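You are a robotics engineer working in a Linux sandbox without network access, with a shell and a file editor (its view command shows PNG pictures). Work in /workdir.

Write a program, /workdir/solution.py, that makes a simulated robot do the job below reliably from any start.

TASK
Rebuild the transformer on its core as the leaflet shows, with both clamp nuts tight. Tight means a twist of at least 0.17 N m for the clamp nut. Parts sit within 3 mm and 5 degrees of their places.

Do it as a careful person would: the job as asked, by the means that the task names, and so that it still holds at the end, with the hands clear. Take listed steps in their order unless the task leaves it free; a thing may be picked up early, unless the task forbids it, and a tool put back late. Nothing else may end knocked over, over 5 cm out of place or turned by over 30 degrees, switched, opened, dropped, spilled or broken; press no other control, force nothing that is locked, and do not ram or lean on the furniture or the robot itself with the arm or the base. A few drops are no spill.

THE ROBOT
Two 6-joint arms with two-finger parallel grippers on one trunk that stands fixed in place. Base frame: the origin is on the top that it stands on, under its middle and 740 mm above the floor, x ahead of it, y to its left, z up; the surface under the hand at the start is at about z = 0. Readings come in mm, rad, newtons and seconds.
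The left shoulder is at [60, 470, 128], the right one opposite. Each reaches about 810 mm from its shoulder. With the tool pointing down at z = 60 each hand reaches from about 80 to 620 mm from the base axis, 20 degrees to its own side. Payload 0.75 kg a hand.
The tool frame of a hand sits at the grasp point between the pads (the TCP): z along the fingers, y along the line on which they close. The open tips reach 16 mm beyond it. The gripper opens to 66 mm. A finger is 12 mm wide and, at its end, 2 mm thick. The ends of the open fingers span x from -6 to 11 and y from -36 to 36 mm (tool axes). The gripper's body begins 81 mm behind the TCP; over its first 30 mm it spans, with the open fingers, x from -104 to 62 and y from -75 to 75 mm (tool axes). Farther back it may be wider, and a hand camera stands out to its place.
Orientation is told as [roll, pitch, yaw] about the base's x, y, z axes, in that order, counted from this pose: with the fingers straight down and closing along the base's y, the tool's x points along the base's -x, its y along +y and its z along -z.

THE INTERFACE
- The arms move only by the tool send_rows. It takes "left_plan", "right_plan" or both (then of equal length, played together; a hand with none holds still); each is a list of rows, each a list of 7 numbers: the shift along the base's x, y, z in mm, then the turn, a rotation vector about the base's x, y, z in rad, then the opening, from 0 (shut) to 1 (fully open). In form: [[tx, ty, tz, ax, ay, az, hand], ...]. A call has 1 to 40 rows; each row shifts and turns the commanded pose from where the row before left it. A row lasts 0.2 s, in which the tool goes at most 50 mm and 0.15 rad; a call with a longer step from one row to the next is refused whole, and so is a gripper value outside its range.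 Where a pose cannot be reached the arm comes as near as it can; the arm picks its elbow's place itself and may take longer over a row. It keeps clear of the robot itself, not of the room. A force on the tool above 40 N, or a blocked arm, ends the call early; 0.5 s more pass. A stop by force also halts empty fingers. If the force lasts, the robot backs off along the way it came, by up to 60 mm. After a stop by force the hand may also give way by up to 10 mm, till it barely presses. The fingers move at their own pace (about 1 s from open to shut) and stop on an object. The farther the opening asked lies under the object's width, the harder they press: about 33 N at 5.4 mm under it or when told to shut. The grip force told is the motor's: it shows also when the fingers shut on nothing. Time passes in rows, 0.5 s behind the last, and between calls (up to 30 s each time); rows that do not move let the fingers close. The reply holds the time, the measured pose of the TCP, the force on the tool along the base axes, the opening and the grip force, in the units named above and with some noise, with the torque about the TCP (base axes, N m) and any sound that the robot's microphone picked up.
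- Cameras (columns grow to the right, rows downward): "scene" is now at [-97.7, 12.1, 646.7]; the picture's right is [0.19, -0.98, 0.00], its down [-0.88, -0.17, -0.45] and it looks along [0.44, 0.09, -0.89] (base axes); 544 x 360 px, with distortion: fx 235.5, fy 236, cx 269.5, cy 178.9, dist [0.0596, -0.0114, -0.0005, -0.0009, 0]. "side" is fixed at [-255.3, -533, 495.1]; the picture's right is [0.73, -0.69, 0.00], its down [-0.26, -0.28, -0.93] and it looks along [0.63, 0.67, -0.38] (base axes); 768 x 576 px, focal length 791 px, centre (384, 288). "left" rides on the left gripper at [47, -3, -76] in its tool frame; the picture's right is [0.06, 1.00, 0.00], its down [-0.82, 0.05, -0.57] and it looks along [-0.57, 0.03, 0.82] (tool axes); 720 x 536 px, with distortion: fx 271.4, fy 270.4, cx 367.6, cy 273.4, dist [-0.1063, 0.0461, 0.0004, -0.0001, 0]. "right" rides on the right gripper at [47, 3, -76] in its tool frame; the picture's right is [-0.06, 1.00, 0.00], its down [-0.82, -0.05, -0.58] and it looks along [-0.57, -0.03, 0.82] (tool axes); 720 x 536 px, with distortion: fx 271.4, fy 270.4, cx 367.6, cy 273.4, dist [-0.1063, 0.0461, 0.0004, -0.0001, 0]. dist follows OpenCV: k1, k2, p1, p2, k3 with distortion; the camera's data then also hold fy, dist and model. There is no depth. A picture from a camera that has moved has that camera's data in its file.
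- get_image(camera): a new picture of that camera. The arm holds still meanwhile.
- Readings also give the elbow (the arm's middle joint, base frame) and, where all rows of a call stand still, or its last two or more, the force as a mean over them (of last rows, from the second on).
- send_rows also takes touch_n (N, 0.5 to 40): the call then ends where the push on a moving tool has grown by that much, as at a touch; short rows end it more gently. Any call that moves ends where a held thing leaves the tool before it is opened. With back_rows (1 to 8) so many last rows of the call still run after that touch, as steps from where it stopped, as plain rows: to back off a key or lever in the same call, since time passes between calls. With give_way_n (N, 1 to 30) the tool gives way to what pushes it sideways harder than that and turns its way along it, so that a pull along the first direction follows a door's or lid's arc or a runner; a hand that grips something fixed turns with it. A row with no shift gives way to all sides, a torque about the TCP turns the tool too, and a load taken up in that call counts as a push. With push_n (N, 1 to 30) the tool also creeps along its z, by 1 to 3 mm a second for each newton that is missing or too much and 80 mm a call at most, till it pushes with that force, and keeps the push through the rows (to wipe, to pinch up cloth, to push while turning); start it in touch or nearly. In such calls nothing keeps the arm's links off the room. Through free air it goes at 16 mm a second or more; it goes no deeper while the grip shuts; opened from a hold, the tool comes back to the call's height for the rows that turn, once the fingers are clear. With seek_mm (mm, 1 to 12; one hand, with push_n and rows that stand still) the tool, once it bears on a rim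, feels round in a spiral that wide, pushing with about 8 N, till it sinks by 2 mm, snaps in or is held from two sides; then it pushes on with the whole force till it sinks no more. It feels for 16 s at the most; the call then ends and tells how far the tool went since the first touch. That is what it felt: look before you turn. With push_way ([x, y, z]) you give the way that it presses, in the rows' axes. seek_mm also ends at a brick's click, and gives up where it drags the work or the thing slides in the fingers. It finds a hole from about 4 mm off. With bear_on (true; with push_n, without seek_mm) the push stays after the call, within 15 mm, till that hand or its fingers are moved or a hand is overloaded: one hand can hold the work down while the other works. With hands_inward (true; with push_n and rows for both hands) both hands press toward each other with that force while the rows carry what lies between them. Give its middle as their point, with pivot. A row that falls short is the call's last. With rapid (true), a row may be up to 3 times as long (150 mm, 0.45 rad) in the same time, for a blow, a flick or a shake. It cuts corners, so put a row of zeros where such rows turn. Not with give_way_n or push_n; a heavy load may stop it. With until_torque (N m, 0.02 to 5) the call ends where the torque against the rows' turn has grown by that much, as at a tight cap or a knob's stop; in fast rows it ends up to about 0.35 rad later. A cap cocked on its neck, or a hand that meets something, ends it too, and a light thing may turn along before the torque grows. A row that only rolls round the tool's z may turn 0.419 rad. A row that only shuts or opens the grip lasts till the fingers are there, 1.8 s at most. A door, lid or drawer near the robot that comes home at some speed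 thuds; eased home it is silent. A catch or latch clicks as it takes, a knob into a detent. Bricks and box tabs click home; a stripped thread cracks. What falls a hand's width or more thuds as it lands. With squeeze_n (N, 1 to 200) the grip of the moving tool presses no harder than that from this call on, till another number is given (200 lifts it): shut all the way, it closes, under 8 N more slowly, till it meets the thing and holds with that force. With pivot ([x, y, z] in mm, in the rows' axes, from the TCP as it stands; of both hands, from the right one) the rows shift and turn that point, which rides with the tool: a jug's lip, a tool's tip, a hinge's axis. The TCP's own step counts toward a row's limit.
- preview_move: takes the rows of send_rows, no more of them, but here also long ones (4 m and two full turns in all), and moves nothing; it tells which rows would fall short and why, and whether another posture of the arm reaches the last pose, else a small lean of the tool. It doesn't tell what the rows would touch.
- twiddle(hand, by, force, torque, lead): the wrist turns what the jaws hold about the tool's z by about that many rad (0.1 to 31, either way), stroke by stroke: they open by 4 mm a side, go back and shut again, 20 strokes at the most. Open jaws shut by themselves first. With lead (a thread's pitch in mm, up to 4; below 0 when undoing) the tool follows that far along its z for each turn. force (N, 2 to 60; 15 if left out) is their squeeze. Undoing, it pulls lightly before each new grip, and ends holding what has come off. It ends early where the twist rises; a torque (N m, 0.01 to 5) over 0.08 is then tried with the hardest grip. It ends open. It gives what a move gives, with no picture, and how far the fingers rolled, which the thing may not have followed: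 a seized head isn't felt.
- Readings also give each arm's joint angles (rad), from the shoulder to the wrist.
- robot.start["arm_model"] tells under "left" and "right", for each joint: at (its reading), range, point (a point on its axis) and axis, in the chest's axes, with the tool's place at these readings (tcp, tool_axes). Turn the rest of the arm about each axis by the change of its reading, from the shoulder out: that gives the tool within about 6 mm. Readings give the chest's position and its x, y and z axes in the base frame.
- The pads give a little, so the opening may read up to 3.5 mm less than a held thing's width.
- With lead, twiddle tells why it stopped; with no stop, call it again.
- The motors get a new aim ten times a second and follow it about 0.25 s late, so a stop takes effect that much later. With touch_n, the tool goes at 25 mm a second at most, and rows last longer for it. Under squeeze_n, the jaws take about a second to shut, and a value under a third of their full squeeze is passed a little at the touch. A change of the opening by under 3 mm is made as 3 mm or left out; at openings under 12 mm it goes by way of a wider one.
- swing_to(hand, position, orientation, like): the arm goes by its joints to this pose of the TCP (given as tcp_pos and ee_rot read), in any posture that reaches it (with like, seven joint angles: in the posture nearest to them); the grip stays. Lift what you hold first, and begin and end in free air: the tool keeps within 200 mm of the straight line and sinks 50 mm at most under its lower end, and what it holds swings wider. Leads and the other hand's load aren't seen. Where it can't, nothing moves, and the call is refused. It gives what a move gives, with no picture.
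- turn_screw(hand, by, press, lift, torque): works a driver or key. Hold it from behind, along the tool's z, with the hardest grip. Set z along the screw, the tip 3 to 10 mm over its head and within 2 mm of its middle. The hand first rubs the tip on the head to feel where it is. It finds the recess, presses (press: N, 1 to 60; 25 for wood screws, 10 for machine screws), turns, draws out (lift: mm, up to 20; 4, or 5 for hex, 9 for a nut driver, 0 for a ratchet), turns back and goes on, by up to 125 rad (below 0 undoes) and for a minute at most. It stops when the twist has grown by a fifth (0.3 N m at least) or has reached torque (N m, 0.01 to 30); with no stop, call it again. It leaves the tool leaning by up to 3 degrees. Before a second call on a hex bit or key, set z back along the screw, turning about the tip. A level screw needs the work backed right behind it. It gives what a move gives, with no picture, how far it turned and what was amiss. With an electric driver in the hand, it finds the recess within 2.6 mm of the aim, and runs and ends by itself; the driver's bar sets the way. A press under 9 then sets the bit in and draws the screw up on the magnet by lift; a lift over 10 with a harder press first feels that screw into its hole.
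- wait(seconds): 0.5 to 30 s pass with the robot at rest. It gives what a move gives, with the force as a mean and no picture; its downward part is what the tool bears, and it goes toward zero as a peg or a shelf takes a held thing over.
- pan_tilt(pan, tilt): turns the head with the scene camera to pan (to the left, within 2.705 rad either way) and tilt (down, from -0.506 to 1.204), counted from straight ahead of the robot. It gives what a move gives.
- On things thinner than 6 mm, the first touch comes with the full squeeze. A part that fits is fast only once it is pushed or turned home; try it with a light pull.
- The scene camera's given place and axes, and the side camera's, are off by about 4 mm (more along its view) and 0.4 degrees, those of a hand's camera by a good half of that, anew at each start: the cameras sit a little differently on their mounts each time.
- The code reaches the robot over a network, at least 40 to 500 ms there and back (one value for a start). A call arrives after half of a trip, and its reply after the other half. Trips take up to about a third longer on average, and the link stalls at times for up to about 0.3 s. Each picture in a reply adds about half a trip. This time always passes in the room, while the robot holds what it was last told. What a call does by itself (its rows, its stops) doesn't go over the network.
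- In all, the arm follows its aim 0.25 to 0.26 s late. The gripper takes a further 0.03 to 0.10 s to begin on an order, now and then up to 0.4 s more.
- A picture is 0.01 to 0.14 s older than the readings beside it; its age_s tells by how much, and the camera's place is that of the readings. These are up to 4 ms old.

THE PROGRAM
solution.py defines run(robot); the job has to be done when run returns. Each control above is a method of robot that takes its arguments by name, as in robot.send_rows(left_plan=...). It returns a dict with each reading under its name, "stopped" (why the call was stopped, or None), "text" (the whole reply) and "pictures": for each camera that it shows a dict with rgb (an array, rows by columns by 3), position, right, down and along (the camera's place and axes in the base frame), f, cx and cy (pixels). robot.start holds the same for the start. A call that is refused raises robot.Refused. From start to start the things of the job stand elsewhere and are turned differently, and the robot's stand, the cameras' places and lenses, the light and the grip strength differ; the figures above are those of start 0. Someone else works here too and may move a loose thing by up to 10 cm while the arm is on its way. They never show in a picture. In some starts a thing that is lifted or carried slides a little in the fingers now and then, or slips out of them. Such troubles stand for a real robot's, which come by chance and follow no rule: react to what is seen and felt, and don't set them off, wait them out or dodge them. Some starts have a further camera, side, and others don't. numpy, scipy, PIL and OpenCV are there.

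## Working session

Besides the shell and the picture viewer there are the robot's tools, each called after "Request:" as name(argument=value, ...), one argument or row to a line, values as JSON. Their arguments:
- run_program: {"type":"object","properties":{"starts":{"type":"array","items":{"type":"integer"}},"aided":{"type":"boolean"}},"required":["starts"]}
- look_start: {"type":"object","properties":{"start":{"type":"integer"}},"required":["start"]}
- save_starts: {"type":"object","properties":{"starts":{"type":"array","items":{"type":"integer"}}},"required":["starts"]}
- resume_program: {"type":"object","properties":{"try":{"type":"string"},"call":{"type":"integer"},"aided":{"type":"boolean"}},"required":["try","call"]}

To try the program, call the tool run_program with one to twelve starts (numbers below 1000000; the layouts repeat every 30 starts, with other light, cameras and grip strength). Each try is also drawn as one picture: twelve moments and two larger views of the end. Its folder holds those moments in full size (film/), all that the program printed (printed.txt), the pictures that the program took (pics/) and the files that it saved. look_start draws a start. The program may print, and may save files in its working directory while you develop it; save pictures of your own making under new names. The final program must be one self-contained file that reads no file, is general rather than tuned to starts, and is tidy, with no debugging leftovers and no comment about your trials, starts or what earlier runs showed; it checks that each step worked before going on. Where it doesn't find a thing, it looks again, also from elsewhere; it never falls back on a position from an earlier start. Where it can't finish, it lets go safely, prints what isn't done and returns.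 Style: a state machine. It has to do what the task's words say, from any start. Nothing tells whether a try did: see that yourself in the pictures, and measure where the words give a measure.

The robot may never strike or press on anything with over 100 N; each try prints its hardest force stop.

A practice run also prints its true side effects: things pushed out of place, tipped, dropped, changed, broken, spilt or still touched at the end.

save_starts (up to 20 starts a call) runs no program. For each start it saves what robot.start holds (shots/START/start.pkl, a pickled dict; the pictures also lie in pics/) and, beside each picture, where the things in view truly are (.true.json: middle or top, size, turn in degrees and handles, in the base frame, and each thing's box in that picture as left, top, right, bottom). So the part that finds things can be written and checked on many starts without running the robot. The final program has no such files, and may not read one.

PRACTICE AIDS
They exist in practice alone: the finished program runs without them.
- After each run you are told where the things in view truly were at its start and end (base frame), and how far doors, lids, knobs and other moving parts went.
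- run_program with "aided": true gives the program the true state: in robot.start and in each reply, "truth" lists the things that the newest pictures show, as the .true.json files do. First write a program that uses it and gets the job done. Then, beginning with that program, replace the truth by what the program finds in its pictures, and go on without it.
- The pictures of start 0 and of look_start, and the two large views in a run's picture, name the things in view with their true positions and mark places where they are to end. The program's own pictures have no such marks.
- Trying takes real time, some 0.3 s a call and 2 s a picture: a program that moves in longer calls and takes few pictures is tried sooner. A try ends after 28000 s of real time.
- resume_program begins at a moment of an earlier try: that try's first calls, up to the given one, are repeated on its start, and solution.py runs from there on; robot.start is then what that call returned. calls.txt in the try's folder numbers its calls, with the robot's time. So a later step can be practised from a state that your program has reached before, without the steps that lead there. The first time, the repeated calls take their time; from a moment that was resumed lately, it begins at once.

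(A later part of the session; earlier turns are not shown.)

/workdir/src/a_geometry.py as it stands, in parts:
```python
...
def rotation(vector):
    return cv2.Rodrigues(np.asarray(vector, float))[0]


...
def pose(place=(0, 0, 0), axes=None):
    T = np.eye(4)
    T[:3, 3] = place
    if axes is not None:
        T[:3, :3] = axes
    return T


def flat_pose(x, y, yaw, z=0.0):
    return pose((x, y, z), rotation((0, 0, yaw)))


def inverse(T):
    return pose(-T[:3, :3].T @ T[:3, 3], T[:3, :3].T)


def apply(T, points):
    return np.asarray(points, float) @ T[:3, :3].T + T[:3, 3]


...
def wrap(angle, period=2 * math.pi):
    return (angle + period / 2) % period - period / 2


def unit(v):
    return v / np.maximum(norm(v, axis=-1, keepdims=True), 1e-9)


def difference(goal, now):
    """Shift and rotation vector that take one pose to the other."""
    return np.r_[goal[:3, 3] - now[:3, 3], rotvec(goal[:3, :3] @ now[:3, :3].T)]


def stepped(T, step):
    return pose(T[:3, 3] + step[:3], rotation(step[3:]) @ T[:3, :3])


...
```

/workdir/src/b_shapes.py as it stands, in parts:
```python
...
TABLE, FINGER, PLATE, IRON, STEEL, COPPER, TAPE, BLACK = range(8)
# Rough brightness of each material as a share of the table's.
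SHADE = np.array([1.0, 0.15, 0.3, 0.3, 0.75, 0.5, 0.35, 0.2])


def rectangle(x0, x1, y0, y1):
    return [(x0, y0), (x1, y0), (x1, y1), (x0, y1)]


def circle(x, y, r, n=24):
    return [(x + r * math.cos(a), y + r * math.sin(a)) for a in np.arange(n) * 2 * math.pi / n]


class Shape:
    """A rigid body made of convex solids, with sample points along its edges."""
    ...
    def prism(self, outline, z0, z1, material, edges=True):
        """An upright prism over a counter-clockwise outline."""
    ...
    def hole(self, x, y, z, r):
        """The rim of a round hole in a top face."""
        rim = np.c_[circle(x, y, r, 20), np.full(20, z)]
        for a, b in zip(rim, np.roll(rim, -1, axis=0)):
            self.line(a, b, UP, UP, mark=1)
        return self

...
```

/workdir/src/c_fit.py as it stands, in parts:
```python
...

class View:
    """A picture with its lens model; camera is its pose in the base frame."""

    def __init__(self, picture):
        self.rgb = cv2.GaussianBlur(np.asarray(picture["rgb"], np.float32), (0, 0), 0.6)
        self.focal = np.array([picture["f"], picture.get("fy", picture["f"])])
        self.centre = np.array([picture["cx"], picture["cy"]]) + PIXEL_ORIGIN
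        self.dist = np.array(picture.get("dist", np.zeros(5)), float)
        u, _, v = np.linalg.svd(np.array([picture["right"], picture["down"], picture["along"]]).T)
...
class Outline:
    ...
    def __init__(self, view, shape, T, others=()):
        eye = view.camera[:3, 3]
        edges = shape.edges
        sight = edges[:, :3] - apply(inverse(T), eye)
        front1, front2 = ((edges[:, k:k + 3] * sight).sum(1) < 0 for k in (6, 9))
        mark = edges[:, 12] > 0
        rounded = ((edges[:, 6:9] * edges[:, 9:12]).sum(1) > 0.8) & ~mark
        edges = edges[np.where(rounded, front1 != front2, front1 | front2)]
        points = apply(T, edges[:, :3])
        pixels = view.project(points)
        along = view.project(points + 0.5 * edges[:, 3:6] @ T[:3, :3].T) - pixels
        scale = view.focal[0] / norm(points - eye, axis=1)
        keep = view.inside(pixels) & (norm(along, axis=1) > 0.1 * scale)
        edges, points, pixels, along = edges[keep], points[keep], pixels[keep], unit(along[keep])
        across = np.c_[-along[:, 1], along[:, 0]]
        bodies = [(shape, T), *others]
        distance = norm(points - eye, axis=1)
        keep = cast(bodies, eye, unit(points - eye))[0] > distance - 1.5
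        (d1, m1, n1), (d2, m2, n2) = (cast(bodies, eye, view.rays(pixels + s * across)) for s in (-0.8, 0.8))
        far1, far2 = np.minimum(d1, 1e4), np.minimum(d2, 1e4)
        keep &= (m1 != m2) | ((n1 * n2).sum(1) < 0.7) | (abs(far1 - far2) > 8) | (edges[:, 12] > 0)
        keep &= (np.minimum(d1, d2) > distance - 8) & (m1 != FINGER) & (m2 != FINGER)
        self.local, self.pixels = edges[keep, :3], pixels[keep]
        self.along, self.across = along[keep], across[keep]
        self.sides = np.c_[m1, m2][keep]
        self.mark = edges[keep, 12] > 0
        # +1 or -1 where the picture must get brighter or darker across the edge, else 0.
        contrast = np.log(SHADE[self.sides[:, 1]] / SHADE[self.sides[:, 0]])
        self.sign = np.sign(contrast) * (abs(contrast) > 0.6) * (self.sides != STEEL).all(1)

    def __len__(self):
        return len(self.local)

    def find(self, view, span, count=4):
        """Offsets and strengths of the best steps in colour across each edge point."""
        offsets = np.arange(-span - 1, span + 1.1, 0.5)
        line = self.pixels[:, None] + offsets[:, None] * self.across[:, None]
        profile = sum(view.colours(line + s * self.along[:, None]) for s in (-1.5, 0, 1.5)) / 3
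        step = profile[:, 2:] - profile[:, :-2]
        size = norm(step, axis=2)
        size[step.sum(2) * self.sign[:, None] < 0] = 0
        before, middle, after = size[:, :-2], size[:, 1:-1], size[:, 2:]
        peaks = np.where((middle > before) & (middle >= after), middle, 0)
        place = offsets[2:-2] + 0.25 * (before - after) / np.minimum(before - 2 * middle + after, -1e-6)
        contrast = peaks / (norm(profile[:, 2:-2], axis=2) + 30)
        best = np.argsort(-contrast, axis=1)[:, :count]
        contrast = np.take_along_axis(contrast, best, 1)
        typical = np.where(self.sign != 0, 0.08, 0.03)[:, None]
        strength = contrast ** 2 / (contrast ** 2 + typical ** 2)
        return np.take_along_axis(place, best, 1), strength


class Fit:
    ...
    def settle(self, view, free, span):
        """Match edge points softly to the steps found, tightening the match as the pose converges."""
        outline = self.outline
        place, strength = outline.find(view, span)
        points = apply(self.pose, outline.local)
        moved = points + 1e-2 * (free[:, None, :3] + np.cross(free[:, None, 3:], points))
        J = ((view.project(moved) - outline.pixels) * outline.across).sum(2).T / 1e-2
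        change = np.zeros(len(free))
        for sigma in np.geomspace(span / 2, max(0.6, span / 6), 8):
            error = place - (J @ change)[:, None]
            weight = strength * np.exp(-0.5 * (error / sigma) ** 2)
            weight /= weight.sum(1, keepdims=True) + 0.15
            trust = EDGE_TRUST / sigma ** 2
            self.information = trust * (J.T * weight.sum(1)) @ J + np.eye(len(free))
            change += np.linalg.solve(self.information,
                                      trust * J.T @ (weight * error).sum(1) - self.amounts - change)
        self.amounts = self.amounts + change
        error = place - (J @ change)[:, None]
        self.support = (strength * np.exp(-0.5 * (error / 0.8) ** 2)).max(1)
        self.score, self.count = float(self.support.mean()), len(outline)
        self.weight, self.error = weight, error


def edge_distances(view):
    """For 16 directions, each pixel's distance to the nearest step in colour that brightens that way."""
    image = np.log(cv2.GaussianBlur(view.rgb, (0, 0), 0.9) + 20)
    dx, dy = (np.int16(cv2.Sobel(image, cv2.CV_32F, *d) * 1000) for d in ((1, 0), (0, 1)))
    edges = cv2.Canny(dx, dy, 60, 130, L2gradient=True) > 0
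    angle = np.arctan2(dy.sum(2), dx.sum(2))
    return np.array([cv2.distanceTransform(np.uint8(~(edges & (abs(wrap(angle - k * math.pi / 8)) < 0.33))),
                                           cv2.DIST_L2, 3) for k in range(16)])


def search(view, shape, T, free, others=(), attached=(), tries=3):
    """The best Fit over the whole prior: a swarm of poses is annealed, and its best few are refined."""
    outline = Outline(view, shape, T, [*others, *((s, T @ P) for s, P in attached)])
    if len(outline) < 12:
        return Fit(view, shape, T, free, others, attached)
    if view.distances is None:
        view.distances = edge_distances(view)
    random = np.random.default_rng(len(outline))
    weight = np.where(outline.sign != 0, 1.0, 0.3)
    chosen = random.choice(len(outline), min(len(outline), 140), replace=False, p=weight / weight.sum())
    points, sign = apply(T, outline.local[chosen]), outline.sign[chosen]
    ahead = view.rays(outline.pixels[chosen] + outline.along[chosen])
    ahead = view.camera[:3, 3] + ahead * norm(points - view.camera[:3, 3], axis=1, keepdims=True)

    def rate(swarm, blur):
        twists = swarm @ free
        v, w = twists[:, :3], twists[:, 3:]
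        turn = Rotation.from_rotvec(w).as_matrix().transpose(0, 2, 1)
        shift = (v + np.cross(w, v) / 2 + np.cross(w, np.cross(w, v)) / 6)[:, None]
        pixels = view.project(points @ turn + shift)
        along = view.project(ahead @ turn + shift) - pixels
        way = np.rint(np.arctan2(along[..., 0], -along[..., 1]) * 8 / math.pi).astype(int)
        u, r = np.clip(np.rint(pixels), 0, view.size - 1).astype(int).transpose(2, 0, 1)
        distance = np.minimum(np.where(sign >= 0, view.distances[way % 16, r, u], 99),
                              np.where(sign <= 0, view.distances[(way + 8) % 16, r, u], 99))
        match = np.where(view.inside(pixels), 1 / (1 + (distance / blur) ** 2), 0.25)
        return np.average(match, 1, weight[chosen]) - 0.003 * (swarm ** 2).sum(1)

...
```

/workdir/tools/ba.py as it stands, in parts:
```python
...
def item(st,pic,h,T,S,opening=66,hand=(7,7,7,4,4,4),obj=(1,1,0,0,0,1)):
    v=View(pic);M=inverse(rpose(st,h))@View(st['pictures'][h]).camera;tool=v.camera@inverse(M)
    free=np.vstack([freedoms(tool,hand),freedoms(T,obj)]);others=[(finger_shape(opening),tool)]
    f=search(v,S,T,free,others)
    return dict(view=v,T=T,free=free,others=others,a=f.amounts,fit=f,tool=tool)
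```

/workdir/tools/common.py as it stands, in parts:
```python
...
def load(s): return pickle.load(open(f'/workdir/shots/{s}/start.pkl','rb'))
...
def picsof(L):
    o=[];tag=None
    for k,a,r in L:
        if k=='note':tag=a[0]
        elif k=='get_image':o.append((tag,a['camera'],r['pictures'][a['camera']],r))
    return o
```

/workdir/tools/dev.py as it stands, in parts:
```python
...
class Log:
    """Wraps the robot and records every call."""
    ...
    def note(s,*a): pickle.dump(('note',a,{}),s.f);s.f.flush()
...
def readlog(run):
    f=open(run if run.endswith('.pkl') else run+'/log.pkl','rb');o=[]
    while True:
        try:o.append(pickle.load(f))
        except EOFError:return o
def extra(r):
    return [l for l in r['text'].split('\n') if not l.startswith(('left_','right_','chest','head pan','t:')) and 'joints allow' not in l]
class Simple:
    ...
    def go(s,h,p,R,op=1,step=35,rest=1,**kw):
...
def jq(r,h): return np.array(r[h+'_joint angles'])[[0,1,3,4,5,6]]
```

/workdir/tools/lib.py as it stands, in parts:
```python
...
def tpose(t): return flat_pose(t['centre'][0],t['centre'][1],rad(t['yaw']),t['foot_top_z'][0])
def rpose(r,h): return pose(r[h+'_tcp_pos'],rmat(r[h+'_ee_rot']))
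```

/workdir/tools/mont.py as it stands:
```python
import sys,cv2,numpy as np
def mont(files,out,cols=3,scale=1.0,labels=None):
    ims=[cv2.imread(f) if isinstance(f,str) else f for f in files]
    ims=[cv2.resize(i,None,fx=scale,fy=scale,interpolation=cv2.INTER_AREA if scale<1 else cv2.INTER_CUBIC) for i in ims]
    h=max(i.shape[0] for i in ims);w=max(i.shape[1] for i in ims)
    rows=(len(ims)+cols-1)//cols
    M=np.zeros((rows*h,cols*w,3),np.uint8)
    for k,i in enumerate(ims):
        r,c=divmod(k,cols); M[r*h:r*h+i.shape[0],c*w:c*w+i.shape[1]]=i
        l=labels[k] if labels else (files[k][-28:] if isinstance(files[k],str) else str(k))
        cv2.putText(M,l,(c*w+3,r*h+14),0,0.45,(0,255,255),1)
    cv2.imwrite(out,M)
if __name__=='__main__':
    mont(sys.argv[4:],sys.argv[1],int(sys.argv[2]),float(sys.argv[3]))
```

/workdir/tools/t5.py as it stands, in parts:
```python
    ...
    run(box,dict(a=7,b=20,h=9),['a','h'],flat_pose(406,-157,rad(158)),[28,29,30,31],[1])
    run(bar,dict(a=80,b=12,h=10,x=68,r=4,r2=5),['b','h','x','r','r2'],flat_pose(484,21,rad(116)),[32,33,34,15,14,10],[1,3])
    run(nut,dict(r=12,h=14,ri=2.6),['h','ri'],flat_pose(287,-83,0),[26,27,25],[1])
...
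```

View /workdir/view/m1.png

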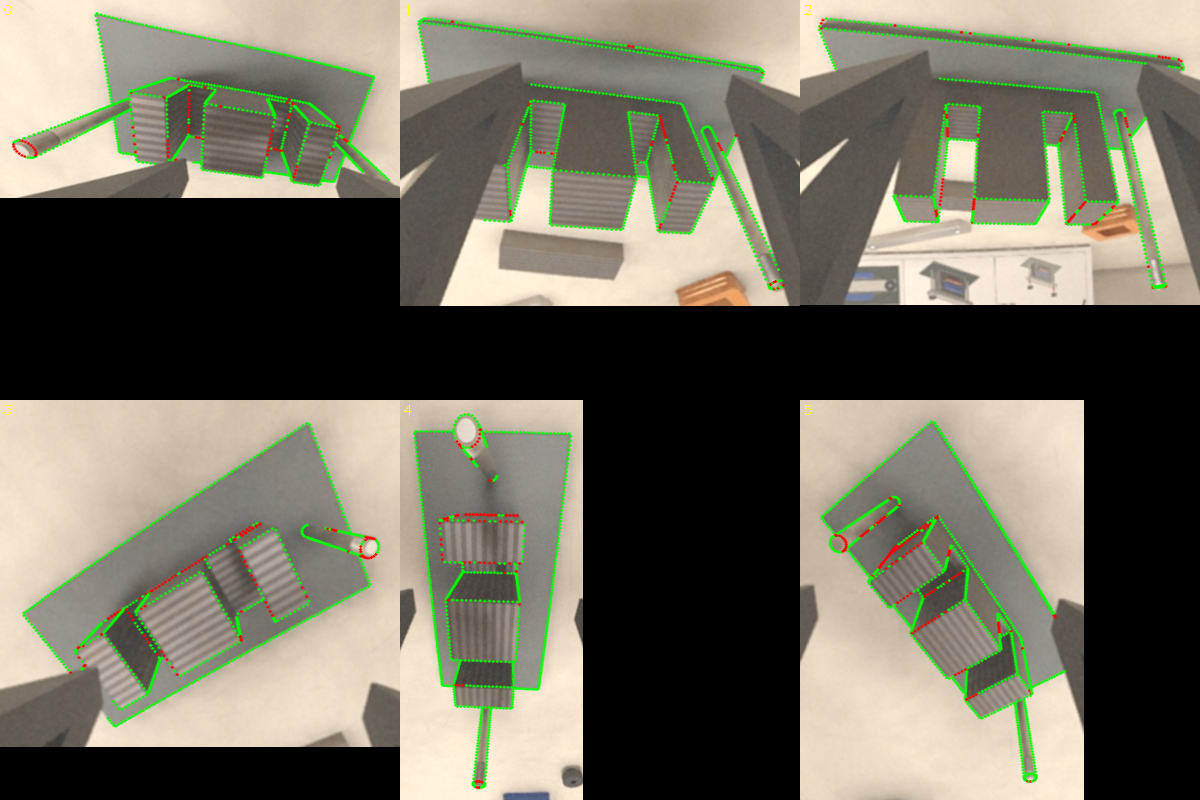

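```bash
cd /workdir; sed -i 's/\[32,33,34,15,14,10\],\[1,3\]/[32,33,15,14,10],[1,2]/' tools/t5.py; python3 tools/t5.py | tail -27 | grep -v '^    '
```

```text
{'b': (11.86, 0.21), 'h': (10.01, 0.27), 'x': (68.19, 0.2), 'r': (3.8, 0.13), 'r2': (4.47, 0.13)} rms 0.58 score [0.74 0.68 0.72 0.74 0.79]
{'h': (12.58, 0.55), 'ri': (3.15, 0.15)} rms 0.6 score [0.7  0.62 0.75]
{'tip': (1.88, 0.05), 'zc': (104.73, 0.14), 'sh': (105.96, 0.13), 'sr': (2.88, 0.02), 'top': (70.27, 0.12), 'base': (22.55, 0.2)} rms 0.57 score [0.72 0.78 0.77 0.69 0.68 0.73 0.78 0.46 0.78 0.79 0.78 0.71 0.72 0.77]
```

View /workdir/view/m1.png

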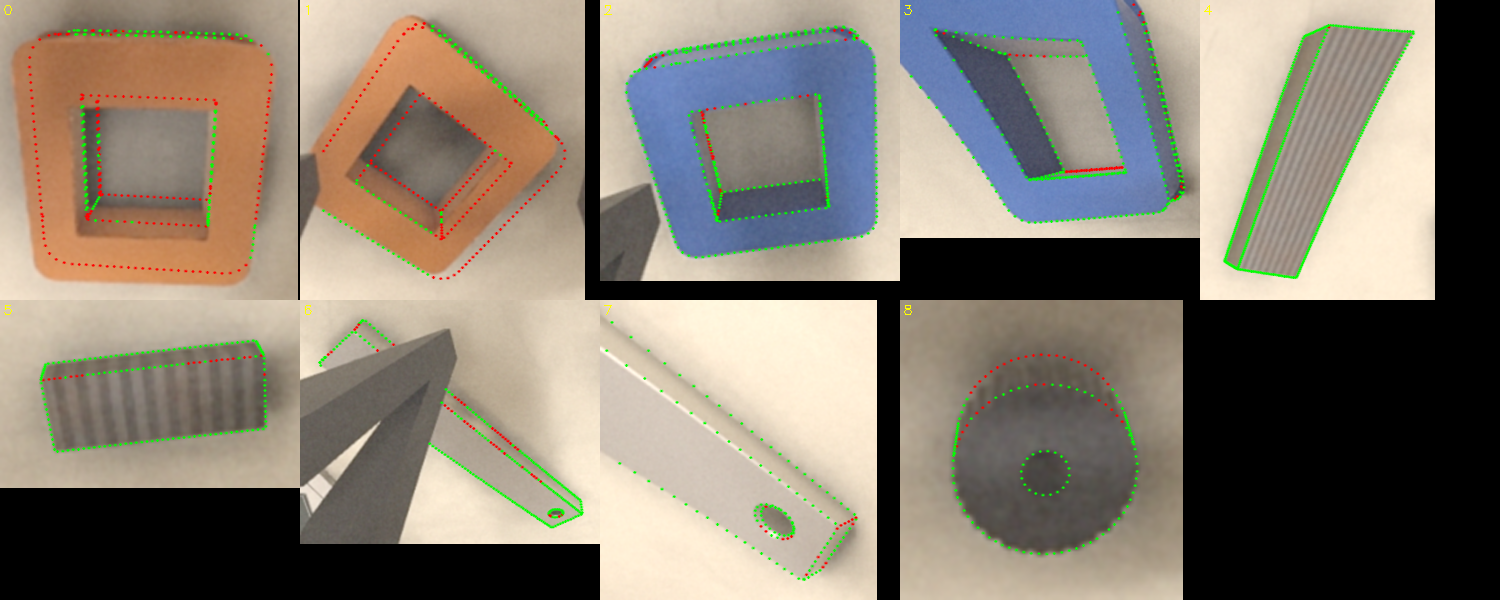

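```bash
cd /workdir; python3 - <<'E'
import re
p='src/b_shapes.py';s=open(p).read()
s=s.replace('''# Rough brightness of each material as a share of the table's.
SHADE = np.array([1.0, 0.15, 0.3, 0.3, 0.75, 0.5, 0.35, 0.2])
''','''DARK = np.array([0, 1, 1, 1, 0, 0, 0, 1])            # materials that are always darker than the table
REDNESS = np.array([0, 0, 0, 0, 0, 1, -1, 0])        # materials that stand out by being red or blue
''')
s+='''def core_shape():
    shape = Shape().prism(rectangle(-88, 88, -42, 42), 0, 6, PLATE).prism(rectangle(-48, 48, -16, 16), 6, 22, IRON)
    for x0, x1 in ((-48, -32), (-16, 16), (32, 48)):
        shape.prism(rectangle(x0, x1, -16, 16), 22, LEG_TOP, IRON)
    for x in (-STUD_X, STUD_X):
        shape.prism(circle(x, 0, 2.9), 6, STUD_TOP - 1.2, STEEL)
        shape.prism(circle(x, 0, 1.9), STUD_TOP - 1.2, STUD_TOP, STEEL)
    return shape


def winding_shape(material):
    corner = [(25 + 6 * math.cos(a), 23 + 6 * math.sin(a)) for a in np.linspace(0, math.pi / 2, 5)]
    end = [(17, -29), *((x, -y) for x, y in corner[::-1]), *corner, (17, 29)]
    shape = Shape()
    for side in (1, -1):
        shape.prism(side * np.array(end), 0, 19, material)
        shape.prism(side * np.array(rectangle(-17, 17, 17, 29)), 0, 19, material)
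    return shape


def block_shape(length, width, height, material):
    outline = rectangle(-length / 2, length / 2, -width / 2, width / 2)
    return Shape(1.5).prism(outline, 0, height, material)


LEG_TOP, STUD_X, STUD_TOP = 70, 68, 106
SHAPES = {
    "core": core_shape(),
    "bare winding": winding_shape(COPPER),
    "taped winding": winding_shape(TAPE),
    "shunt": block_shape(14, 40, 9, IRON),
    "yoke": block_shape(96, 32, 16, IRON),
    "clamp bar": block_shape(160, 24, 10, STEEL).hole(-STUD_X, 0, 9.5, 4).hole(STUD_X, 0, 9.5, 4),
    "nut": Shape(1.5).prism(circle(0, 0, 11.8, 36), 0, 14, BLACK).hole(0, 0, 14, 3),
}


'''
open(p,'w').write(s)
p='src/c_fit.py';s=open(p).read()
a=s.index('        self.mark = edges[keep, 12]');b=s.index('    def __len__')
s=s[:a]+'''        self.mark = edges[keep, 12] > 0
        # sign tells which way the brightness (channel 0) or the redness (channel 1) must step, if known.
        before, after = self.sides.T
        self.channel = (REDNESS[before] != REDNESS[after]).astype(int)
        brightening = DARK[before] * (after == TABLE) - DARK[after] * (before == TABLE)
        self.sign = np.where(self.channel, np.sign(REDNESS[after] - REDNESS[before]), brightening)
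        # Crowded points count less, and so do lower edges, which contact shadows blur.
        self.worth = np.minimum(1, spread[keep] / 2) * np.where(edges[keep, 11] < 0, 0.4, 1)

'''+s[b:]
s=s.replace('''        edges, points, pixels, along = edges[keep], points[keep], pixels[keep], unit(along[keep])
''','''        spread = 2 * shape.spacing * norm(along[keep], axis=1)
        edges, points, pixels, along = edges[keep], points[keep], pixels[keep], unit(along[keep])
''')
a=s.index('        size[step.sum(2)');b=s.index('        before, middle, after')
s=s[:a]+'''        logs = np.log(profile + 15) @ CHANNELS.T
        way = np.take_along_axis(logs[:, 2:] - logs[:, :-2], self.channel[:, None, None], 2)[..., 0]
        way *= self.sign[:, None]
'''+s[b:]
s=s.replace('''        contrast = peaks / (norm(profile[:, 2:-2], axis=2) + 30)
''','''        contrast = peaks / (norm(profile[:, 2:-2], axis=2) + 30)
        contrast = np.where(self.sign[:, None] != 0, np.maximum(way[:, 1:-1], 0) * (peaks > 0), contrast)
''')
s=s.replace('''            weight /= weight.sum(1, keepdims=True) + 0.15
''','''            weight *= outline.worth[:, None] / (weight.sum(1, keepdims=True) + 0.15)
''')
s=s.replace("float(self.support.mean()), len(outline)","float(np.average(self.support, weights=outline.worth)), outline.worth.sum()")
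a=s.index('def edge_distances');b=s.index('def search')
s=s[:a]+'''def edge_distances(view):
    """For each channel and 16 directions, each pixel's distance to the nearest step up in that direction."""
    logs = np.log(cv2.GaussianBlur(view.rgb, (0, 0), 0.9) + 15) @ CHANNELS.T.astype(np.float32)
    maps = []
    for image, threshold in zip(cv2.split(logs), (130, 250)):
        dx, dy = (np.int16(cv2.Sobel(image, cv2.CV_32F, *d) * 1000) for d in ((1, 0), (0, 1)))
        edges = cv2.Canny(dx, dy, threshold / 2, threshold, L2gradient=True) > 0
        angle = np.arctan2(dy, dx)
        maps.append([cv2.distanceTransform(np.uint8(~(edges & (abs(wrap(angle - k * math.pi / 8)) < 0.33))),
                                           cv2.DIST_L2, 3) for k in range(16)])
    return np.array(maps)


'''+s[b:]
s=s.replace("weight = np.where(outline.sign != 0, 1.0, 0.3)","weight = np.where(outline.sign != 0, 1.0, 0.3) * outline.worth")
s=s.replace("    points, sign = apply(T, outline.local[chosen]), outline.sign[chosen]","    points, sign, channel = apply(T, outline.local[chosen]), outline.sign[chosen], outline.channel[chosen]")
s=s.replace("view.distances[way % 16, r, u]","view.distances[channel, way % 16, r, u]").replace("view.distances[(way + 8) % 16, r, u]","view.distances[channel, (way + 8) % 16, r, u]")
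s=s.replace("class View:",'''CHANNELS = np.array([[1 / 3, 1 / 3, 1 / 3], [1, 0, -1]])      # brightness and redness, from log colours


class View:''')
open(p,'w').write(s)
E
cat > src/d_chain.py <<'E'
# ---------------------------------------------------------------- the arms

def turn_between(axis, u, v):
    """The angle about an axis that takes the direction u to v."""
    return math.atan2(axis @ np.cross(u, v), u @ v - (axis @ u) * (axis @ v))


class Chain:
    """Forward and inverse kinematics of one six-joint arm with a spherical wrist."""

    def __init__(self, model, chest):
        real = [i for i, axis in enumerate(model["axis"]) if any(axis)]
        self.at, self.range = np.array(model["at"])[real], np.array(model["range"])[real]
        self.axes = unit(np.array(model["axis"])[real])
        self.points = np.array(model["point"])[real] + chest
        u, _, v = np.linalg.svd(np.array(model["tool_axes"]).T)
        self.tool = pose(np.array(model["tcp"]) + chest, u @ v)
        self.shoulder = self.points[1]

    def links(self, q):
        """The rigid motion of each link from the model's posture."""
        moves = [np.eye(4)]
        for axis, point, angle in zip(self.axes, self.points, q - self.at):
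            R = rotation(axis * angle)
            moves.append(moves[-1] @ pose(point - R @ point, R))
        return moves[1:]

    def forward(self, q):
        return self.links(q)[-1] @ self.tool

    def twists(self, q):
        """Each joint's twist in the base frame."""
        moves = self.links(q)
        axes = np.array([T[:3, :3] @ a for T, a in zip(moves, self.axes)])
        points = np.array([apply(T, p) for T, p in zip(moves, self.points)])
        return np.c_[np.cross(points, axes), axes]

    def wrist(self, T):
        return apply(T @ inverse(self.tool), self.points[4])

    def solve(self, T):
        """Joint angles for a tool pose, elbow up; the arm is left stretched for a pose out of reach."""
        a, (_, shoulder, elbow, _, wrist, _) = self.axes, self.points
        upper, fore, goal = elbow - shoulder, wrist - elbow, self.wrist(T) - shoulder
        t0 = turn_between(a[0], upper + fore, goal)
        bend = turn_between(a[2], upper, fore)
        cosine = (goal @ goal - upper @ upper - fore @ fore) / (2 * norm(upper) * norm(fore))
        t2 = math.copysign(math.acos(np.clip(cosine, -1, 1)), bend) - bend
        t1 = turn_between(a[1], upper + rotation(a[2] * t2) @ fore, rotation(-a[0] * t0) @ goal)
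        arm = rotation(a[0] * t0) @ rotation(a[1] * t1) @ rotation(a[2] * t2)
        rest = arm.T @ T[:3, :3] @ self.tool[:3, :3].T
        bend = turn_between(a[4], a[3], a[5])
        t4 = math.copysign(math.acos(np.clip(a[3] @ rest @ a[5], -1, 1)), bend) - bend
        t3 = turn_between(a[3], rotation(a[4] * t4) @ a[5], rest @ a[5])
        t5 = turn_between(a[5], a[4], (rotation(a[3] * t3) @ rotation(a[4] * t4)).T @ rest @ a[4])
        return wrap(self.at + (t0, t1, t2, t3, t4, t5))


E
cat >> tools/lib.py <<'E'
def tool_pose(place,yaw,lean=(0,0)):
    return pose(place,rotation((lean[0],lean[1],0))@rotation((0,0,yaw))@DOWN)
KIND={'transformer core':'core','bare winding':'bare winding','taped winding':'taped winding','iron yoke':'yoke','clamp bar':'clamp bar','small iron shunt':'shunt','clamp nut':'nut','leaflet':'leaflet'}
E
cat > tools/t6.py <<'E'
from ba import *
L=readlog('runs/004_start1');P=picsof(L);st=L[0][2]
for h in('left','right'):
    C=Chain(st['arm_model'][h],[0,0,128]);print(apply(inverse(C.tool),C.points[4]),norm(C.points[2]-C.points[1]),norm(C.points[4]-C.points[2]))
    e=[]
    for k,a,r in L:
        if k=='send_rows':T=rpose(r,h);q=C.solve(T);e.append(np.r_[q-jq(r,h),difference(C.forward(q),T)])
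    print(np.abs(e).max(0).round(4))
for kind,T,idx in(('bare winding',flat_pose(452,261,rad(-57)),[18,19,20,21]),('taped winding',flat_pose(228,-154,rad(176)),[22,23,24,25]),('core',flat_pose(229,151,rad(-100)),range(14))):
  for i in idx:
    m=item(st,P[i][2],P[i][1],T,SHAPES[kind],hand=(9,9,7,4,4,4));true=T@inverse(m['fit'].pose)@m['tool'];d=difference(true,m['tool']);print(kind,round(m['fit'].score,2),m['tool'][:3,3].round(0),d[:3].round(1),np.degrees(d[3:]).round(1))
E
python3 tools/t6.py
cat > solution.py <<'E'
import sys; sys.path.insert(0,'/workdir/tools')
from lib import *
def run(robot):
    robot=Log(robot);S=Simple(robot);st=robot.start
    core=[t for t in st['truth'] if t['name']=='transformer core'][0];c=np.array(core['centre'][:2])
    rng=np.random.default_rng(1)
    for h,o in(('left','right'),('right','left')):
        sg=1 if h=='left' else -1
        S.go(o,[280,-sg*450,230],[0,0,0])
        C=Chain(st['arm_model'][h],[0,0,128]);n=0;yaw0=0;lean0=np.zeros(2)
        while n<26:
            a=rng.uniform(-np.pi,np.pi);d=rng.choice([0,30,80,140,200]);p=np.r_[c+d*np.array([np.cos(a),np.sin(a)]),rng.uniform(150,190) if d<150 else rng.uniform(80,160)]
            yaw=wrap(a+np.pi+rng.uniform(-0.4,0.4));lean=rng.normal(size=2)*0.15*(n%3==0)
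            T=tool_pose(p,yaw,lean);q=C.solve(T);q2=C.solve(tool_pose([p[0],p[1],170],yaw,lean))
            if q2[2]<0.4 or q[2]<0.4 or abs(q[5])>2.6 or p[0]>450 or norm(p[:2])<200 or q[2]>2.6:continue
            yaw=yaw+2*np.pi*round((math.atan2(p[1]-sg*470,p[0]-60)-yaw)/2/np.pi)
            p0=S.cmd[h][0];p0=np.r_[p0[:2],170];S.go(h,p0,S.cmd[h][1],rest=0)
            for u in(0.34,0.67,1):S.go(h,p0+(np.r_[p[:2],170]-p0)*u,tool_pose(p,yaw0+(yaw-yaw0)*u,lean0+(lean-lean0)*u)[:3,:3],rest=0)
            S.go(h,p,T[:3,:3]);yaw0=yaw;lean0=lean;n+=1
            robot.note('cal');robot.get_image(camera=h)
            if n%2:
                S.go(h,p+rng.normal(size=3)*[6,6,0]+[0,0,8],T[:3,:3]);robot.get_image(camera=h)
        p0=S.cmd[h][0];S.go(h,np.r_[p0[:2],190],S.cmd[h][1])
        for u in(0.34,0.67,1):S.go(h,np.r_[p0[:2],190],tool_pose(p,yaw0*(1-u),lean0*(1-u))[:3,:3],rest=0)
E
```

```text
[-5.98967905e-02 -7.67605000e-03 -1.99727956e+02] 305.83686828111485 299.9592972388087
[0.0017 0.0021 0.0025 0.0021 0.0026 0.0022 0.1245 0.0958 0.0197 0.
 0.     0.    ]
[-6.49955358e-02 -5.83108230e-02 -1.99720536e+02] 305.83397456790175 300.00428330275554
[0.0024 0.0023 0.0026 0.0016 0.002  0.0031 0.0403 0.0577 0.0027 0.
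 0.     0.    ]
bare winding 0.7 [451. 262.  95.] [ 3.3  6.1 -1.2] [ 3.9  3.3 -1.9]
bare winding 0.66 [452. 262.  56.] [ 1.9  6.5 -1.4] [ 3.3  2.6 -2. ]
bare winding 0.76 [452. 263.  96.] [ 0.8  6.5 -1.8] [ 3.7  1.9 -1.9]
bare winding 0.72 [452. 263.  57.] [ 1.1  6.4 -1.7] [ 4.   1.8 -1.9]
taped winding 0.79 [ 226. -157.   96.] [-7.2  1.4  2.6] [ 2.9  2.5 -2.9]
taped winding 0.74 [ 226. -158.   56.] [-6.5  0.8  2.6] [ 3.2  2.3 -3.4]
taped winding 0.79 [ 228. -156.   97.] [-6.2  2.6  2.6] [ 3.6  2.2 -2.9]
taped winding 0.78 [ 228. -157.   57.] [-5.   2.6  2.3] [ 3.6  2.2 -3.4]
core 0.73 [230. 152. 160.] [ 9.4 11.4 -3.1] [ 4.5  0.2 -2.3]
core 0.79 [230. 152. 107.] [ 9.1 11.5 -3.4] [ 4.6  0.2 -2.6]
core 0.78 [169. 153.  86.] [11.2 12.8 -3.2] [ 4.6 -0.2 -2.9]
core 0.71 [138. 153.  67.] [16.9 11.2 -1.4] [ 4.5 -2.2 -1.9]
core 0.69 [229. 152. 167.] [ 9.5 12.5 -3.8] [ 4.1  0.1 -2.3]
core 0.73 [183. 190. 137.] [12.2 11.5 -4.6] [ 4.9 -0.3 -2.1]
core 0.76 [229. 152. 167.] [10.1 12.2 -3.8] [ 3.9  0.3 -2.2]
core 0.79 [230. 152. 126.] [ 9.6 10.6 -3.1] [ 4.5  0.3 -2.5]
core 0.79 [229. 152.  96.] [10.  10.9 -3.1] [ 4.5  0.4 -2.7]
core 0.79 [234. 182. 147.] [ 9.6 10.5 -3.3] [ 4.4  0.5 -2.4]
core 0.76 [220.  94. 145.] [10.4 10.7 -3.5] [ 4.5 -0.1 -2.4]
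core 0.72 [251. 171. 154.] [ 9.   9.8 -3.1] [ 4.3  0.7 -2.3]
core 0.73 [204. 136. 156.] [10.2 11.5 -3.3] [ 4.7 -0.2 -2.3]
core 0.77 [229. 149. 159.] [ 9.2 11.1 -2.7] [ 4.6  0.2 -2.3]
```

Request:
run_program(
  starts=[2,10,11,25],
  aided=true,
)

```text
start 2: the program ran to its end; ended at 373 s after 374 calls; force stops 0; side effects: none; picture: runs/006_start2/film.png
truly, at the start (base frame, mm): transformer core middle [299.0, 0.0, 53.0], turned -21.0 degrees; bare winding middle [289.0, 270.0, 10.0], turned 90.0 degrees; taped winding middle [325.0, -157.0, 10.0], turned 153.0 degrees; iron yoke middle [413.0, 276.0, 8.0], turned 43.0 degrees; clamp bar middle [464.0, 48.0, 5.0], turned -84.0 degrees; small iron shunt middle [317.0, -267.0, 5.0], turned -66.0 degrees; small iron shunt middle [514.0, -195.0, 5.0], turned -131.0 degrees; clamp nut middle [335.0, 198.0, 7.0], turned -46.0 degrees; clamp nut middle [233.0, -109.0, 7.0], turned -4.0 degrees; leaflet middle [654.0, 57.0, 133.0], turned -88.0 degrees
truly, at the end (base frame, mm): transformer core middle [299.0, 0.0, 53.0], turned -21.0 degrees; bare winding middle [289.0, 270.0, 10.0], turned 90.0 degrees; taped winding middle [325.0, -157.0, 10.0], turned 153.0 degrees; iron yoke middle [413.0, 276.0, 8.0], turned 43.0 degrees; clamp bar middle [464.0, 48.0, 5.0], turned -84.0 degrees; small iron shunt middle [317.0, -267.0, 5.0], turned -66.0 degrees; small iron shunt middle [514.0, -195.0, 5.0], turned -131.0 degrees; clamp nut middle [335.0, 198.0, 7.0], turned -46.0 degrees; clamp nut middle [233.0, -109.0, 7.0], turned -4.0 degrees

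start 10: the program ran to its end; ended at 361 s after 374 calls; force stops 0; side effects: none; picture: runs/006_start10/film.png
truly, at the start (base frame, mm): transformer core middle [294.0, 84.0, 53.0], turned 37.0 degrees; bare winding middle [223.0, 236.0, 10.0], turned -5.0 degrees; taped winding middle [295.0, -91.0, 10.0], turned 11.0 degrees; iron yoke middle [45.0, 186.0, 8.0], turned -180.0 degrees; clamp bar middle [111.0, -29.0, 5.0], turned -105.0 degrees; small iron shunt middle [330.0, -166.0, 5.0], turned -40.0 degrees; small iron shunt middle [362.0, -235.0, 5.0], turned -124.0 degrees; clamp nut middle [99.0, 104.0, 7.0], turned 61.0 degrees; clamp nut middle [217.0, -130.0, 7.0], turned -150.0 degrees; leaflet middle [564.0, 74.0, 133.0], turned -87.0 degrees
truly, at the end (base frame, mm): transformer core middle [294.0, 84.0, 53.0], turned 37.0 degrees; bare winding middle [223.0, 236.0, 10.0], turned -5.0 degrees; taped winding middle [295.0, -91.0, 10.0], turned 11.0 degrees; iron yoke middle [45.0, 186.0, 8.0], turned -180.0 degrees; clamp bar middle [111.0, -29.0, 5.0], turned -105.0 degrees; small iron shunt middle [330.0, -166.0, 5.0], turned -40.0 degrees; small iron shunt middle [362.0, -235.0, 5.0], turned -124.0 degrees; clamp nut middle [99.0, 104.0, 7.0], turned 61.0 degrees; clamp nut middle [217.0, -130.0, 7.0], turned -150.0 degrees; leaflet middle [564.0, 74.0, 133.0], turned -87.0 degrees
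right [338.95425097  11.96420879 178.79418481] None ['right hand out of reach, approached as far as the arm can: row 1 (row 1: the arm is stretched; short by 12.0 mm and 0.0 rad)']

start 11: the program ran to its end; ended at 370 s after 374 calls; force stops 0; side effects: none; picture: runs/006_start11/film.png
truly, at the start (base frame, mm): transformer core middle [199.0, 36.0, 53.0], turned 120.0 degrees; bare winding middle [382.0, 316.0, 10.0], turned 123.0 degrees; taped winding middle [326.0, -166.0, 10.0], turned -19.0 degrees; iron yoke middle [159.0, 230.0, 8.0], turned -133.0 degrees; clamp bar middle [332.0, -13.0, 5.0], turned 80.0 degrees; small iron shunt middle [242.0, -148.0, 5.0], turned -71.0 degrees; small iron shunt middle [357.0, 113.0, 5.0], turned -179.0 degrees; clamp nut middle [397.0, -53.0, 7.0], turned -139.0 degrees; clamp nut middle [433.0, -239.0, 7.0], turned -33.0 degrees; leaflet middle [614.0, 60.0, 133.0], turned -92.0 degrees
truly, at the end (base frame, mm): transformer core middle [199.0, 36.0, 53.0], turned 120.0 degrees; bare winding middle [382.0, 316.0, 10.0], turned 123.0 degrees; taped winding middle [326.0, -166.0, 10.0], turned -19.0 degrees; iron yoke middle [159.0, 230.0, 8.0], turned -133.0 degrees; clamp bar middle [332.0, -13.0, 5.0], turned 80.0 degrees; small iron shunt middle [242.0, -148.0, 5.0], turned -71.0 degrees; small iron shunt middle [357.0, 113.0, 5.0], turned -179.0 degrees; clamp nut middle [397.0, -53.0, 7.0], turned -139.0 degrees; clamp nut middle [433.0, -239.0, 7.0], turned -33.0 degrees; leaflet middle [614.0, 60.0, 133.0], turned -92.0 degrees

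start 25: the program ran to its end; ended at 348 s after 374 calls; force stops 0; side effects: none; picture: runs/006_start25/film.png
truly, at the start (base frame, mm): transformer core middle [250.0, 31.0, 53.0], turned -113.0 degrees; bare winding middle [590.0, 187.0, 10.0], turned -108.0 degrees; taped winding middle [437.0, -196.0, 10.0], turned 166.0 degrees; iron yoke middle [327.0, 224.0, 8.0], turned -110.0 degrees; clamp bar middle [472.0, 66.0, 5.0], turned 104.0 degrees; small iron shunt middle [200.0, -117.0, 5.0], turned -53.0 degrees; small iron shunt middle [388.0, 2.0, 5.0], turned 153.0 degrees; clamp nut middle [421.0, -116.0, 7.0], turned 54.0 degrees; clamp nut middle [481.0, -51.0, 7.0], turned 139.0 degrees; leaflet middle [652.0, -86.0, 133.0], turned -96.0 degrees
truly, at the end (base frame, mm): transformer core middle [250.0, 31.0, 53.0], turned -113.0 degrees; bare winding middle [590.0, 187.0, 10.0], turned -108.0 degrees; taped winding middle [437.0, -196.0, 10.0], turned 166.0 degrees; iron yoke middle [327.0, 224.0, 8.0], turned -110.0 degrees; clamp bar middle [472.0, 66.0, 5.0], turned 104.0 degrees; small iron shunt middle [200.0, -117.0, 5.0], turned -53.0 degrees; small iron shunt middle [388.0, 2.0, 5.0], turned 153.0 degrees; clamp nut middle [421.0, -116.0, 7.0], turned 54.0 degrees; clamp nut middle [481.0, -51.0, 7.0], turned 139.0 degrees
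```

```bash
cd /workdir; cat > tools/t7.py <<'E'
from ba import *
out={}
for s in(2,10,11,25):
    L=readlog(f'runs/006_start{s}');st=L[0][2];T=tpose([t for t in st['truth'] if 'core' in t['name']][0])
    C={h:Chain(st['arm_model'][h],[0,0,128]) for h in('left','right')};cmd={h:rpose(st,h) for h in C};D={h:[] for h in C};moves={h:[] for h in C}
    for k,a,r in L[1:]:
        if k=='send_rows':
            h='left' if 'left_plan' in a else 'right';qs=[C[h].solve(cmd[h])]
            for row in a[h+'_plan']:
                if any(row[:6]):cmd[h]=stepped(cmd[h],np.array(row[:6]));qs.append(C[h].solve(cmd[h]))
            last=r
            if len(qs)>1:moves[h].append(dict(qc=np.array(qs),q=C[h].solve(rpose(r,h)),w=np.r_[r[h+'_force'],r[h+'_wrist_torque']],rest=not any(a[h+'_plan'][-1][:6]),bad=bool(extra(r))))
        if k=='get_image':
            h=a['camera'];m=item(st,r['pictures'][h],h,T,SHAPES['core'],hand=(9,9,7,4,4,4));f=m['fit']
            D[h].append(dict(cam=m['view'].camera,rel=inverse(m['view'].camera)@f.pose,score=f.score,count=f.count,read=rpose(last,h),jq=jq(last,h),mv=len(moves[h])))
    out[s]=dict(T=T,D=D,moves=moves,model=st['arm_model'])
    for h in C:print(s,h,np.round([d['score'] for d in D[h]],2))
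pickle.dump(out,open('view/cal.pkl','wb'))
E
time python3 tools/t7.py
cat > tools/t8.py <<'E'
from lib import *
from scipy.optimize import least_squares
np.set_printoptions(suppress=True,linewidth=200)
O=pickle.load(open('view/cal.pkl','rb'))
def grav(C,q):
    Ls=C.links(q);tw=C.twists(q);P=C.points
    pts=[(1,(P[1]+P[2])/2,0.8),(2,(P[2]*0.6+P[4]*0.4),0.9),(4,P[4],0.4),(5,(P[4]+C.tool[:3,3])/2,0.7)]
    tau=np.zeros(6)
    for l,p,m in pts:
        x=apply(Ls[l],p);tau[:l+1]+=-(tw[:l+1,:3]+np.cross(tw[:l+1,3:],x))[:,2]*m*9.81e-3
    return tau
if __name__=='__main__':
  for s,o in O.items():
    for h in('left','right'):
        C=Chain(o['model'][h],[0,0,128]);D=[d for d in o['D'][h] if d['score']>0.6]
        Ms=[inverse(d['read'])@d['cam'] for d in D];dm=np.array([difference(M,Ms[0]) for M in Ms]);M=stepped(Ms[0],dm.mean(0))
        if s==2:print('mount scatter',dm.std(0).round(4))
        for d in D:
            d['q']=C.solve(d['cam']@inverse(M));d['g']=grav(C,d['q']);mv=o['moves'][h][:d['mv']]
            qq=np.array([m['q'] for m in mv]);b=np.zeros(6)
            for x in np.diff(qq,axis=0):b=np.clip(b+x/0.004,-1,1)
            d['b']=b
        def res(x,use):
            T=stepped(o['T'],np.array([x[0],x[1],0,0,0,x[2]/1000]));Mx=M@stepped(np.eye(4),np.r_[x[3:6],x[6:9]/1000]);r=[]
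            for d in D:
                q=d['q']+(x[9:15]+use[0]*x[15:21]*d['g']+use[1]*x[21:27]*d['b']+use[3]*x[33:39]*(d['q']-[0.8,0.3,1.2,0,1.5,0]))/1000
                tool=stepped(np.eye(4),use[2]*np.r_[x[27:30],x[30:33]/1000])@C.forward(q);e=difference(T@inverse(d['rel'])@inverse(Mx),tool);r.append(np.r_[e[:3],e[3:]*200])
            return np.r_[np.ravel(r),x[:3]/[0.5,0.5,5],x[3:6]/3,x[6:9]/8,x[9:15]/100,x[15:21]/30,x[21:27]/10,x[27:30]/10,x[30:33]/30,x[33:]/30]
        for use in((0,0,0,0),(1,0,0,0),(1,1,0,0),(1,1,1,1)):
            r=least_squares(res,np.zeros(39),args=(use,),loss='soft_l1');e=r.fun[:6*len(D)].reshape(-1,6);x=r.x
            print(s,h,use,'rms',e.std(0).round(2),end=' ')
            if use==(1,1,0,0):print('\n      mount',x[3:9].round(1),'dq',x[9:15].round(0),'g',x[15:21].round(1),'b',x[21:27].round(1))
            else:print()
E
time python3 tools/t8.py
```

```text
2 left [0.83 0.83 0.8  0.77 0.76 0.8  0.81 0.81 0.85 0.8  0.79 0.82 0.72 0.72
 0.75 0.74 0.74 0.78 0.74 0.76 0.78 0.72 0.72 0.75 0.8  0.79 0.7  0.73
 0.75 0.75 0.69 0.71 0.72 0.72 0.72 0.78 0.78 0.8  0.82]
2 right [0.77 0.76 0.79 0.77 0.76 0.83 0.72 0.71 0.71 0.73 0.71 0.78 0.77 0.75
 0.8  0.79 0.79 0.76 0.73 0.73 0.7  0.74 0.75 0.73 0.79 0.81 0.74 0.78
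 0.78 0.76 0.78 0.79 0.76 0.73 0.74 0.73 0.73 0.73 0.75]
10 left [0.76 0.76 0.67 0.65 0.67 0.74 0.78 0.8  0.73 0.65 0.65 0.67 0.71 0.74
 0.71 0.72 0.72 0.7  0.68 0.68 0.72 0.71 0.71 0.68 0.73 0.74 0.7  0.65
 0.68 0.75 0.73 0.73 0.67 0.72 0.7  0.72 0.75 0.73 0.75]
10 right [0.77 0.77 0.76 0.73 0.75 0.73 0.79 0.79 0.78 0.77 0.77 0.81 0.75 0.76
 0.8  0.79 0.78 0.82 0.79 0.79 0.77 0.77 0.77 0.73 0.72 0.74 0.82 0.8
 0.79 0.75 0.79 0.79 0.78 0.8  0.81 0.82 0.8  0.81 0.8 ]
11 left [0.82 0.82 0.73 0.74 0.73 0.8  0.74 0.75 0.72 0.73 0.74 0.77 0.81 0.81
 0.73 0.81 0.81 0.78 0.79 0.8  0.79 0.76 0.75 0.74 0.8  0.78 0.81 0.76
 0.77 0.8  0.81 0.78 0.72 0.81 0.82 0.77 0.84 0.84 0.88]
11 right [0.74 0.73 0.76 0.78 0.78 0.77 0.75 0.75 0.77 0.75 0.76 0.76 0.76 0.76
 0.75 0.75 0.75 0.74 0.79 0.78 0.74 0.77 0.75 0.74 0.79 0.8  0.79 0.77
 0.73 0.68 0.78 0.78 0.79 0.73 0.76 0.75 0.77 0.77 0.75]
25 left [0.73 0.74 0.69 0.71 0.71 0.76 0.79 0.79 0.71 0.75 0.76 0.81 0.7  0.7
 0.67 0.74 0.75 0.67 0.68 0.68 0.76 0.69 0.66 0.72 0.7  0.71 0.7  0.75
 0.74 0.68 0.75 0.75 0.79 0.73 0.72 0.75 0.75 0.76 0.74]
25 right [0.74 0.75 0.71 0.76 0.75 0.66 0.71 0.69 0.77 0.72 0.73 0.74 0.73 0.72
 0.69 0.75 0.71 0.77 0.76 0.76 0.72 0.69 0.69 0.69 0.76 0.75 0.7  0.71
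 0.7  0.76 0.77 0.78 0.71 0.67 0.67 0.74 0.76 0.75 0.72]
mount scatter [0.4315 0.4504 0.1988 0.0012 0.0022 0.0006]
2 left (0, 0, 0, 0) rms [0.52 0.6  0.48 0.55 0.65 0.43] 
2 left (1, 0, 0, 0) rms [0.53 0.53 0.35 0.58 0.67 0.43] 
2 left (1, 1, 0, 0) rms [0.53 0.54 0.35 0.57 0.65 0.42] 
      mount [ 0.5 -1.6  1.   0.8  0.  -0.1] dq [ -5. -14.  29.  21.   0. -15.] g [-0.   1.  -6.6  7.6  3.4  0. ] b [ 0.2 -0.2 -0.1  0.4 -0.6  0. ]
2 left (1, 1, 1, 1) rms [0.54 0.51 0.31 0.52 0.59 0.36] 
mount scatter [0.4572 0.321  0.1841 0.0019 0.0012 0.0007]
2 right (0, 0, 0, 0) rms [0.46 0.52 0.69 0.47 0.52 0.43] 
2 right (1, 0, 0, 0) rms [0.45 0.52 0.57 0.58 0.54 0.43] 
2 right (1, 1, 0, 0) rms [0.44 0.52 0.55 0.57 0.54 0.43] 
      mount [ 0.5 -0.9 -2.6  0.4 -0.4 -0.3] dq [ -5.  15.   5. -13.  29.  14.] g [-0.  -0.8 -2.5  7.6 -4.1 -0. ] b [ 0.2 -0.   0.4  0.4  0.4 -0. ]
2 right (1, 1, 1, 1) rms [0.46 0.42 0.47 0.44 0.49 0.34] 
10 left (0, 0, 0, 0) rms [0.47 0.74 0.77 0.66 0.62 0.42] 
10 left (1, 0, 0, 0) rms [0.46 0.69 0.71 0.61 0.66 0.42] 
10 left (1, 1, 0, 0) rms [0.44 0.64 0.71 0.62 0.66 0.43] 
      mount [ 0.4 -1.7 -5.8 -2.4 -0.6 -0.6] dq [  7.   1.  -2. -22. -10.  -1.] g [-0.  -0.5  1.3 16.7 -8.5  0. ] b [ 0.6 -0.1  0.   0.6 -0.   0.1]
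10 left (1, 1, 1, 1) rms [0.42 0.55 0.55 0.65 0.65 0.39] 
10 right (0, 0, 0, 0) rms [0.57 0.5  1.17 0.71 0.56 0.48] 
10 right (1, 0, 0, 0) rms [0.58 0.43 1.09 0.75 0.57 0.47] 
10 right (1, 1, 0, 0) rms [0.57 0.43 0.99 0.78 0.57 0.47] 
      mount [ 1.  -0.9 -6.1 -3.3  2.2  1.1] dq [ 27.  -3.   6. -45. -34.   6.] g [ 0.   0.6 -1.2  3.2 -5.6  0. ] b [-0.1  0.4  1.2 -0.3  0.9 -0.3]
10 right (1, 1, 1, 1) rms [0.58 0.43 0.64 0.77 0.53 0.43] 
11 left (0, 0, 0, 0) rms [0.33 0.52 0.34 0.6  0.45 0.38] 
11 left (1, 0, 0, 0) rms [0.34 0.52 0.35 0.59 0.44 0.38] 
11 left (1, 1, 0, 0) rms [0.34 0.52 0.33 0.59 0.43 0.37] 
      mount [-1.3 -2.5  3.3  0.8  1.3  1.2] dq [ 49.   6.  -3. -72. -53.  24.] g [ 0.   0.1 -1.1  8.1  3.9  0. ] b [-0.1 -0.2  0.   0.3 -0.1 -0.2]
11 left (1, 1, 1, 1) rms [0.3  0.5  0.29 0.47 0.4  0.29] 
11 right (0, 0, 0, 0) rms [0.69 0.62 0.74 0.44 0.45 0.46] 
11 right (1, 0, 0, 0) rms [0.63 0.57 0.77 0.45 0.46 0.46] 
11 right (1, 1, 0, 0) rms [0.61 0.58 0.77 0.46 0.46 0.44] 
      mount [ 2.   0.8 -4.6 -1.4  0.2 -0.8] dq [-14.   7.  15.   3.  38. -35.] g [-0.   0.4 -5.3 -5.4  6.8  0. ] b [-0.1  0.   0.3  0.9  0.4 -0.4]
11 right (1, 1, 1, 1) rms [0.47 0.51 0.41 0.43 0.38 0.34] 
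25 left (0, 0, 0, 0) rms [0.68 0.62 0.64 0.79 0.38 0.44] 
25 left (1, 0, 0, 0) rms [0.62 0.61 0.65 0.78 0.4  0.44] 
25 left (1, 1, 0, 0) rms [0.62 0.61 0.62 0.77 0.38 0.44] 
      mount [-2.1 -0.8  0.7 -4.8 -0.7  0.2] dq [ 21.   7.  23. -47.  -6.  -4.] g [ 0.   0.2 -6.1 -5.9  4.9 -0. ] b [-0.1 -0.2 -0.6  0.5 -0.4 -0. ]
25 left (1, 1, 1, 1) rms [0.45 0.55 0.51 0.71 0.38 0.36] 
25 right (0, 0, 0, 0) rms [0.38 0.48 0.42 0.52 0.61 0.39] 
25 right (1, 0, 0, 0) rms [0.39 0.4  0.43 0.52 0.6  0.39] 
25 right (1, 1, 0, 0) rms [0.4  0.41 0.42 0.51 0.6  0.37] 
      mount [ 0.5  1.7  1.5  1.   0.2 -0.4] dq [  7.   3.  15. -22.  -8. -44.] g [-0.  -0.  -3.3 -8.9 -7.1 -0. ] b [-0.2  0.1  0.1 -0.3 -0.2  0.1]
25 right (1, 1, 1, 1) rms [0.35 0.39 0.41 0.46 0.47 0.27] 
real	3m35.517s
user	3m21.057s
sys	0m8.292s

real	3m0.910s
user	2m58.461s
sys	0m0.228s
```

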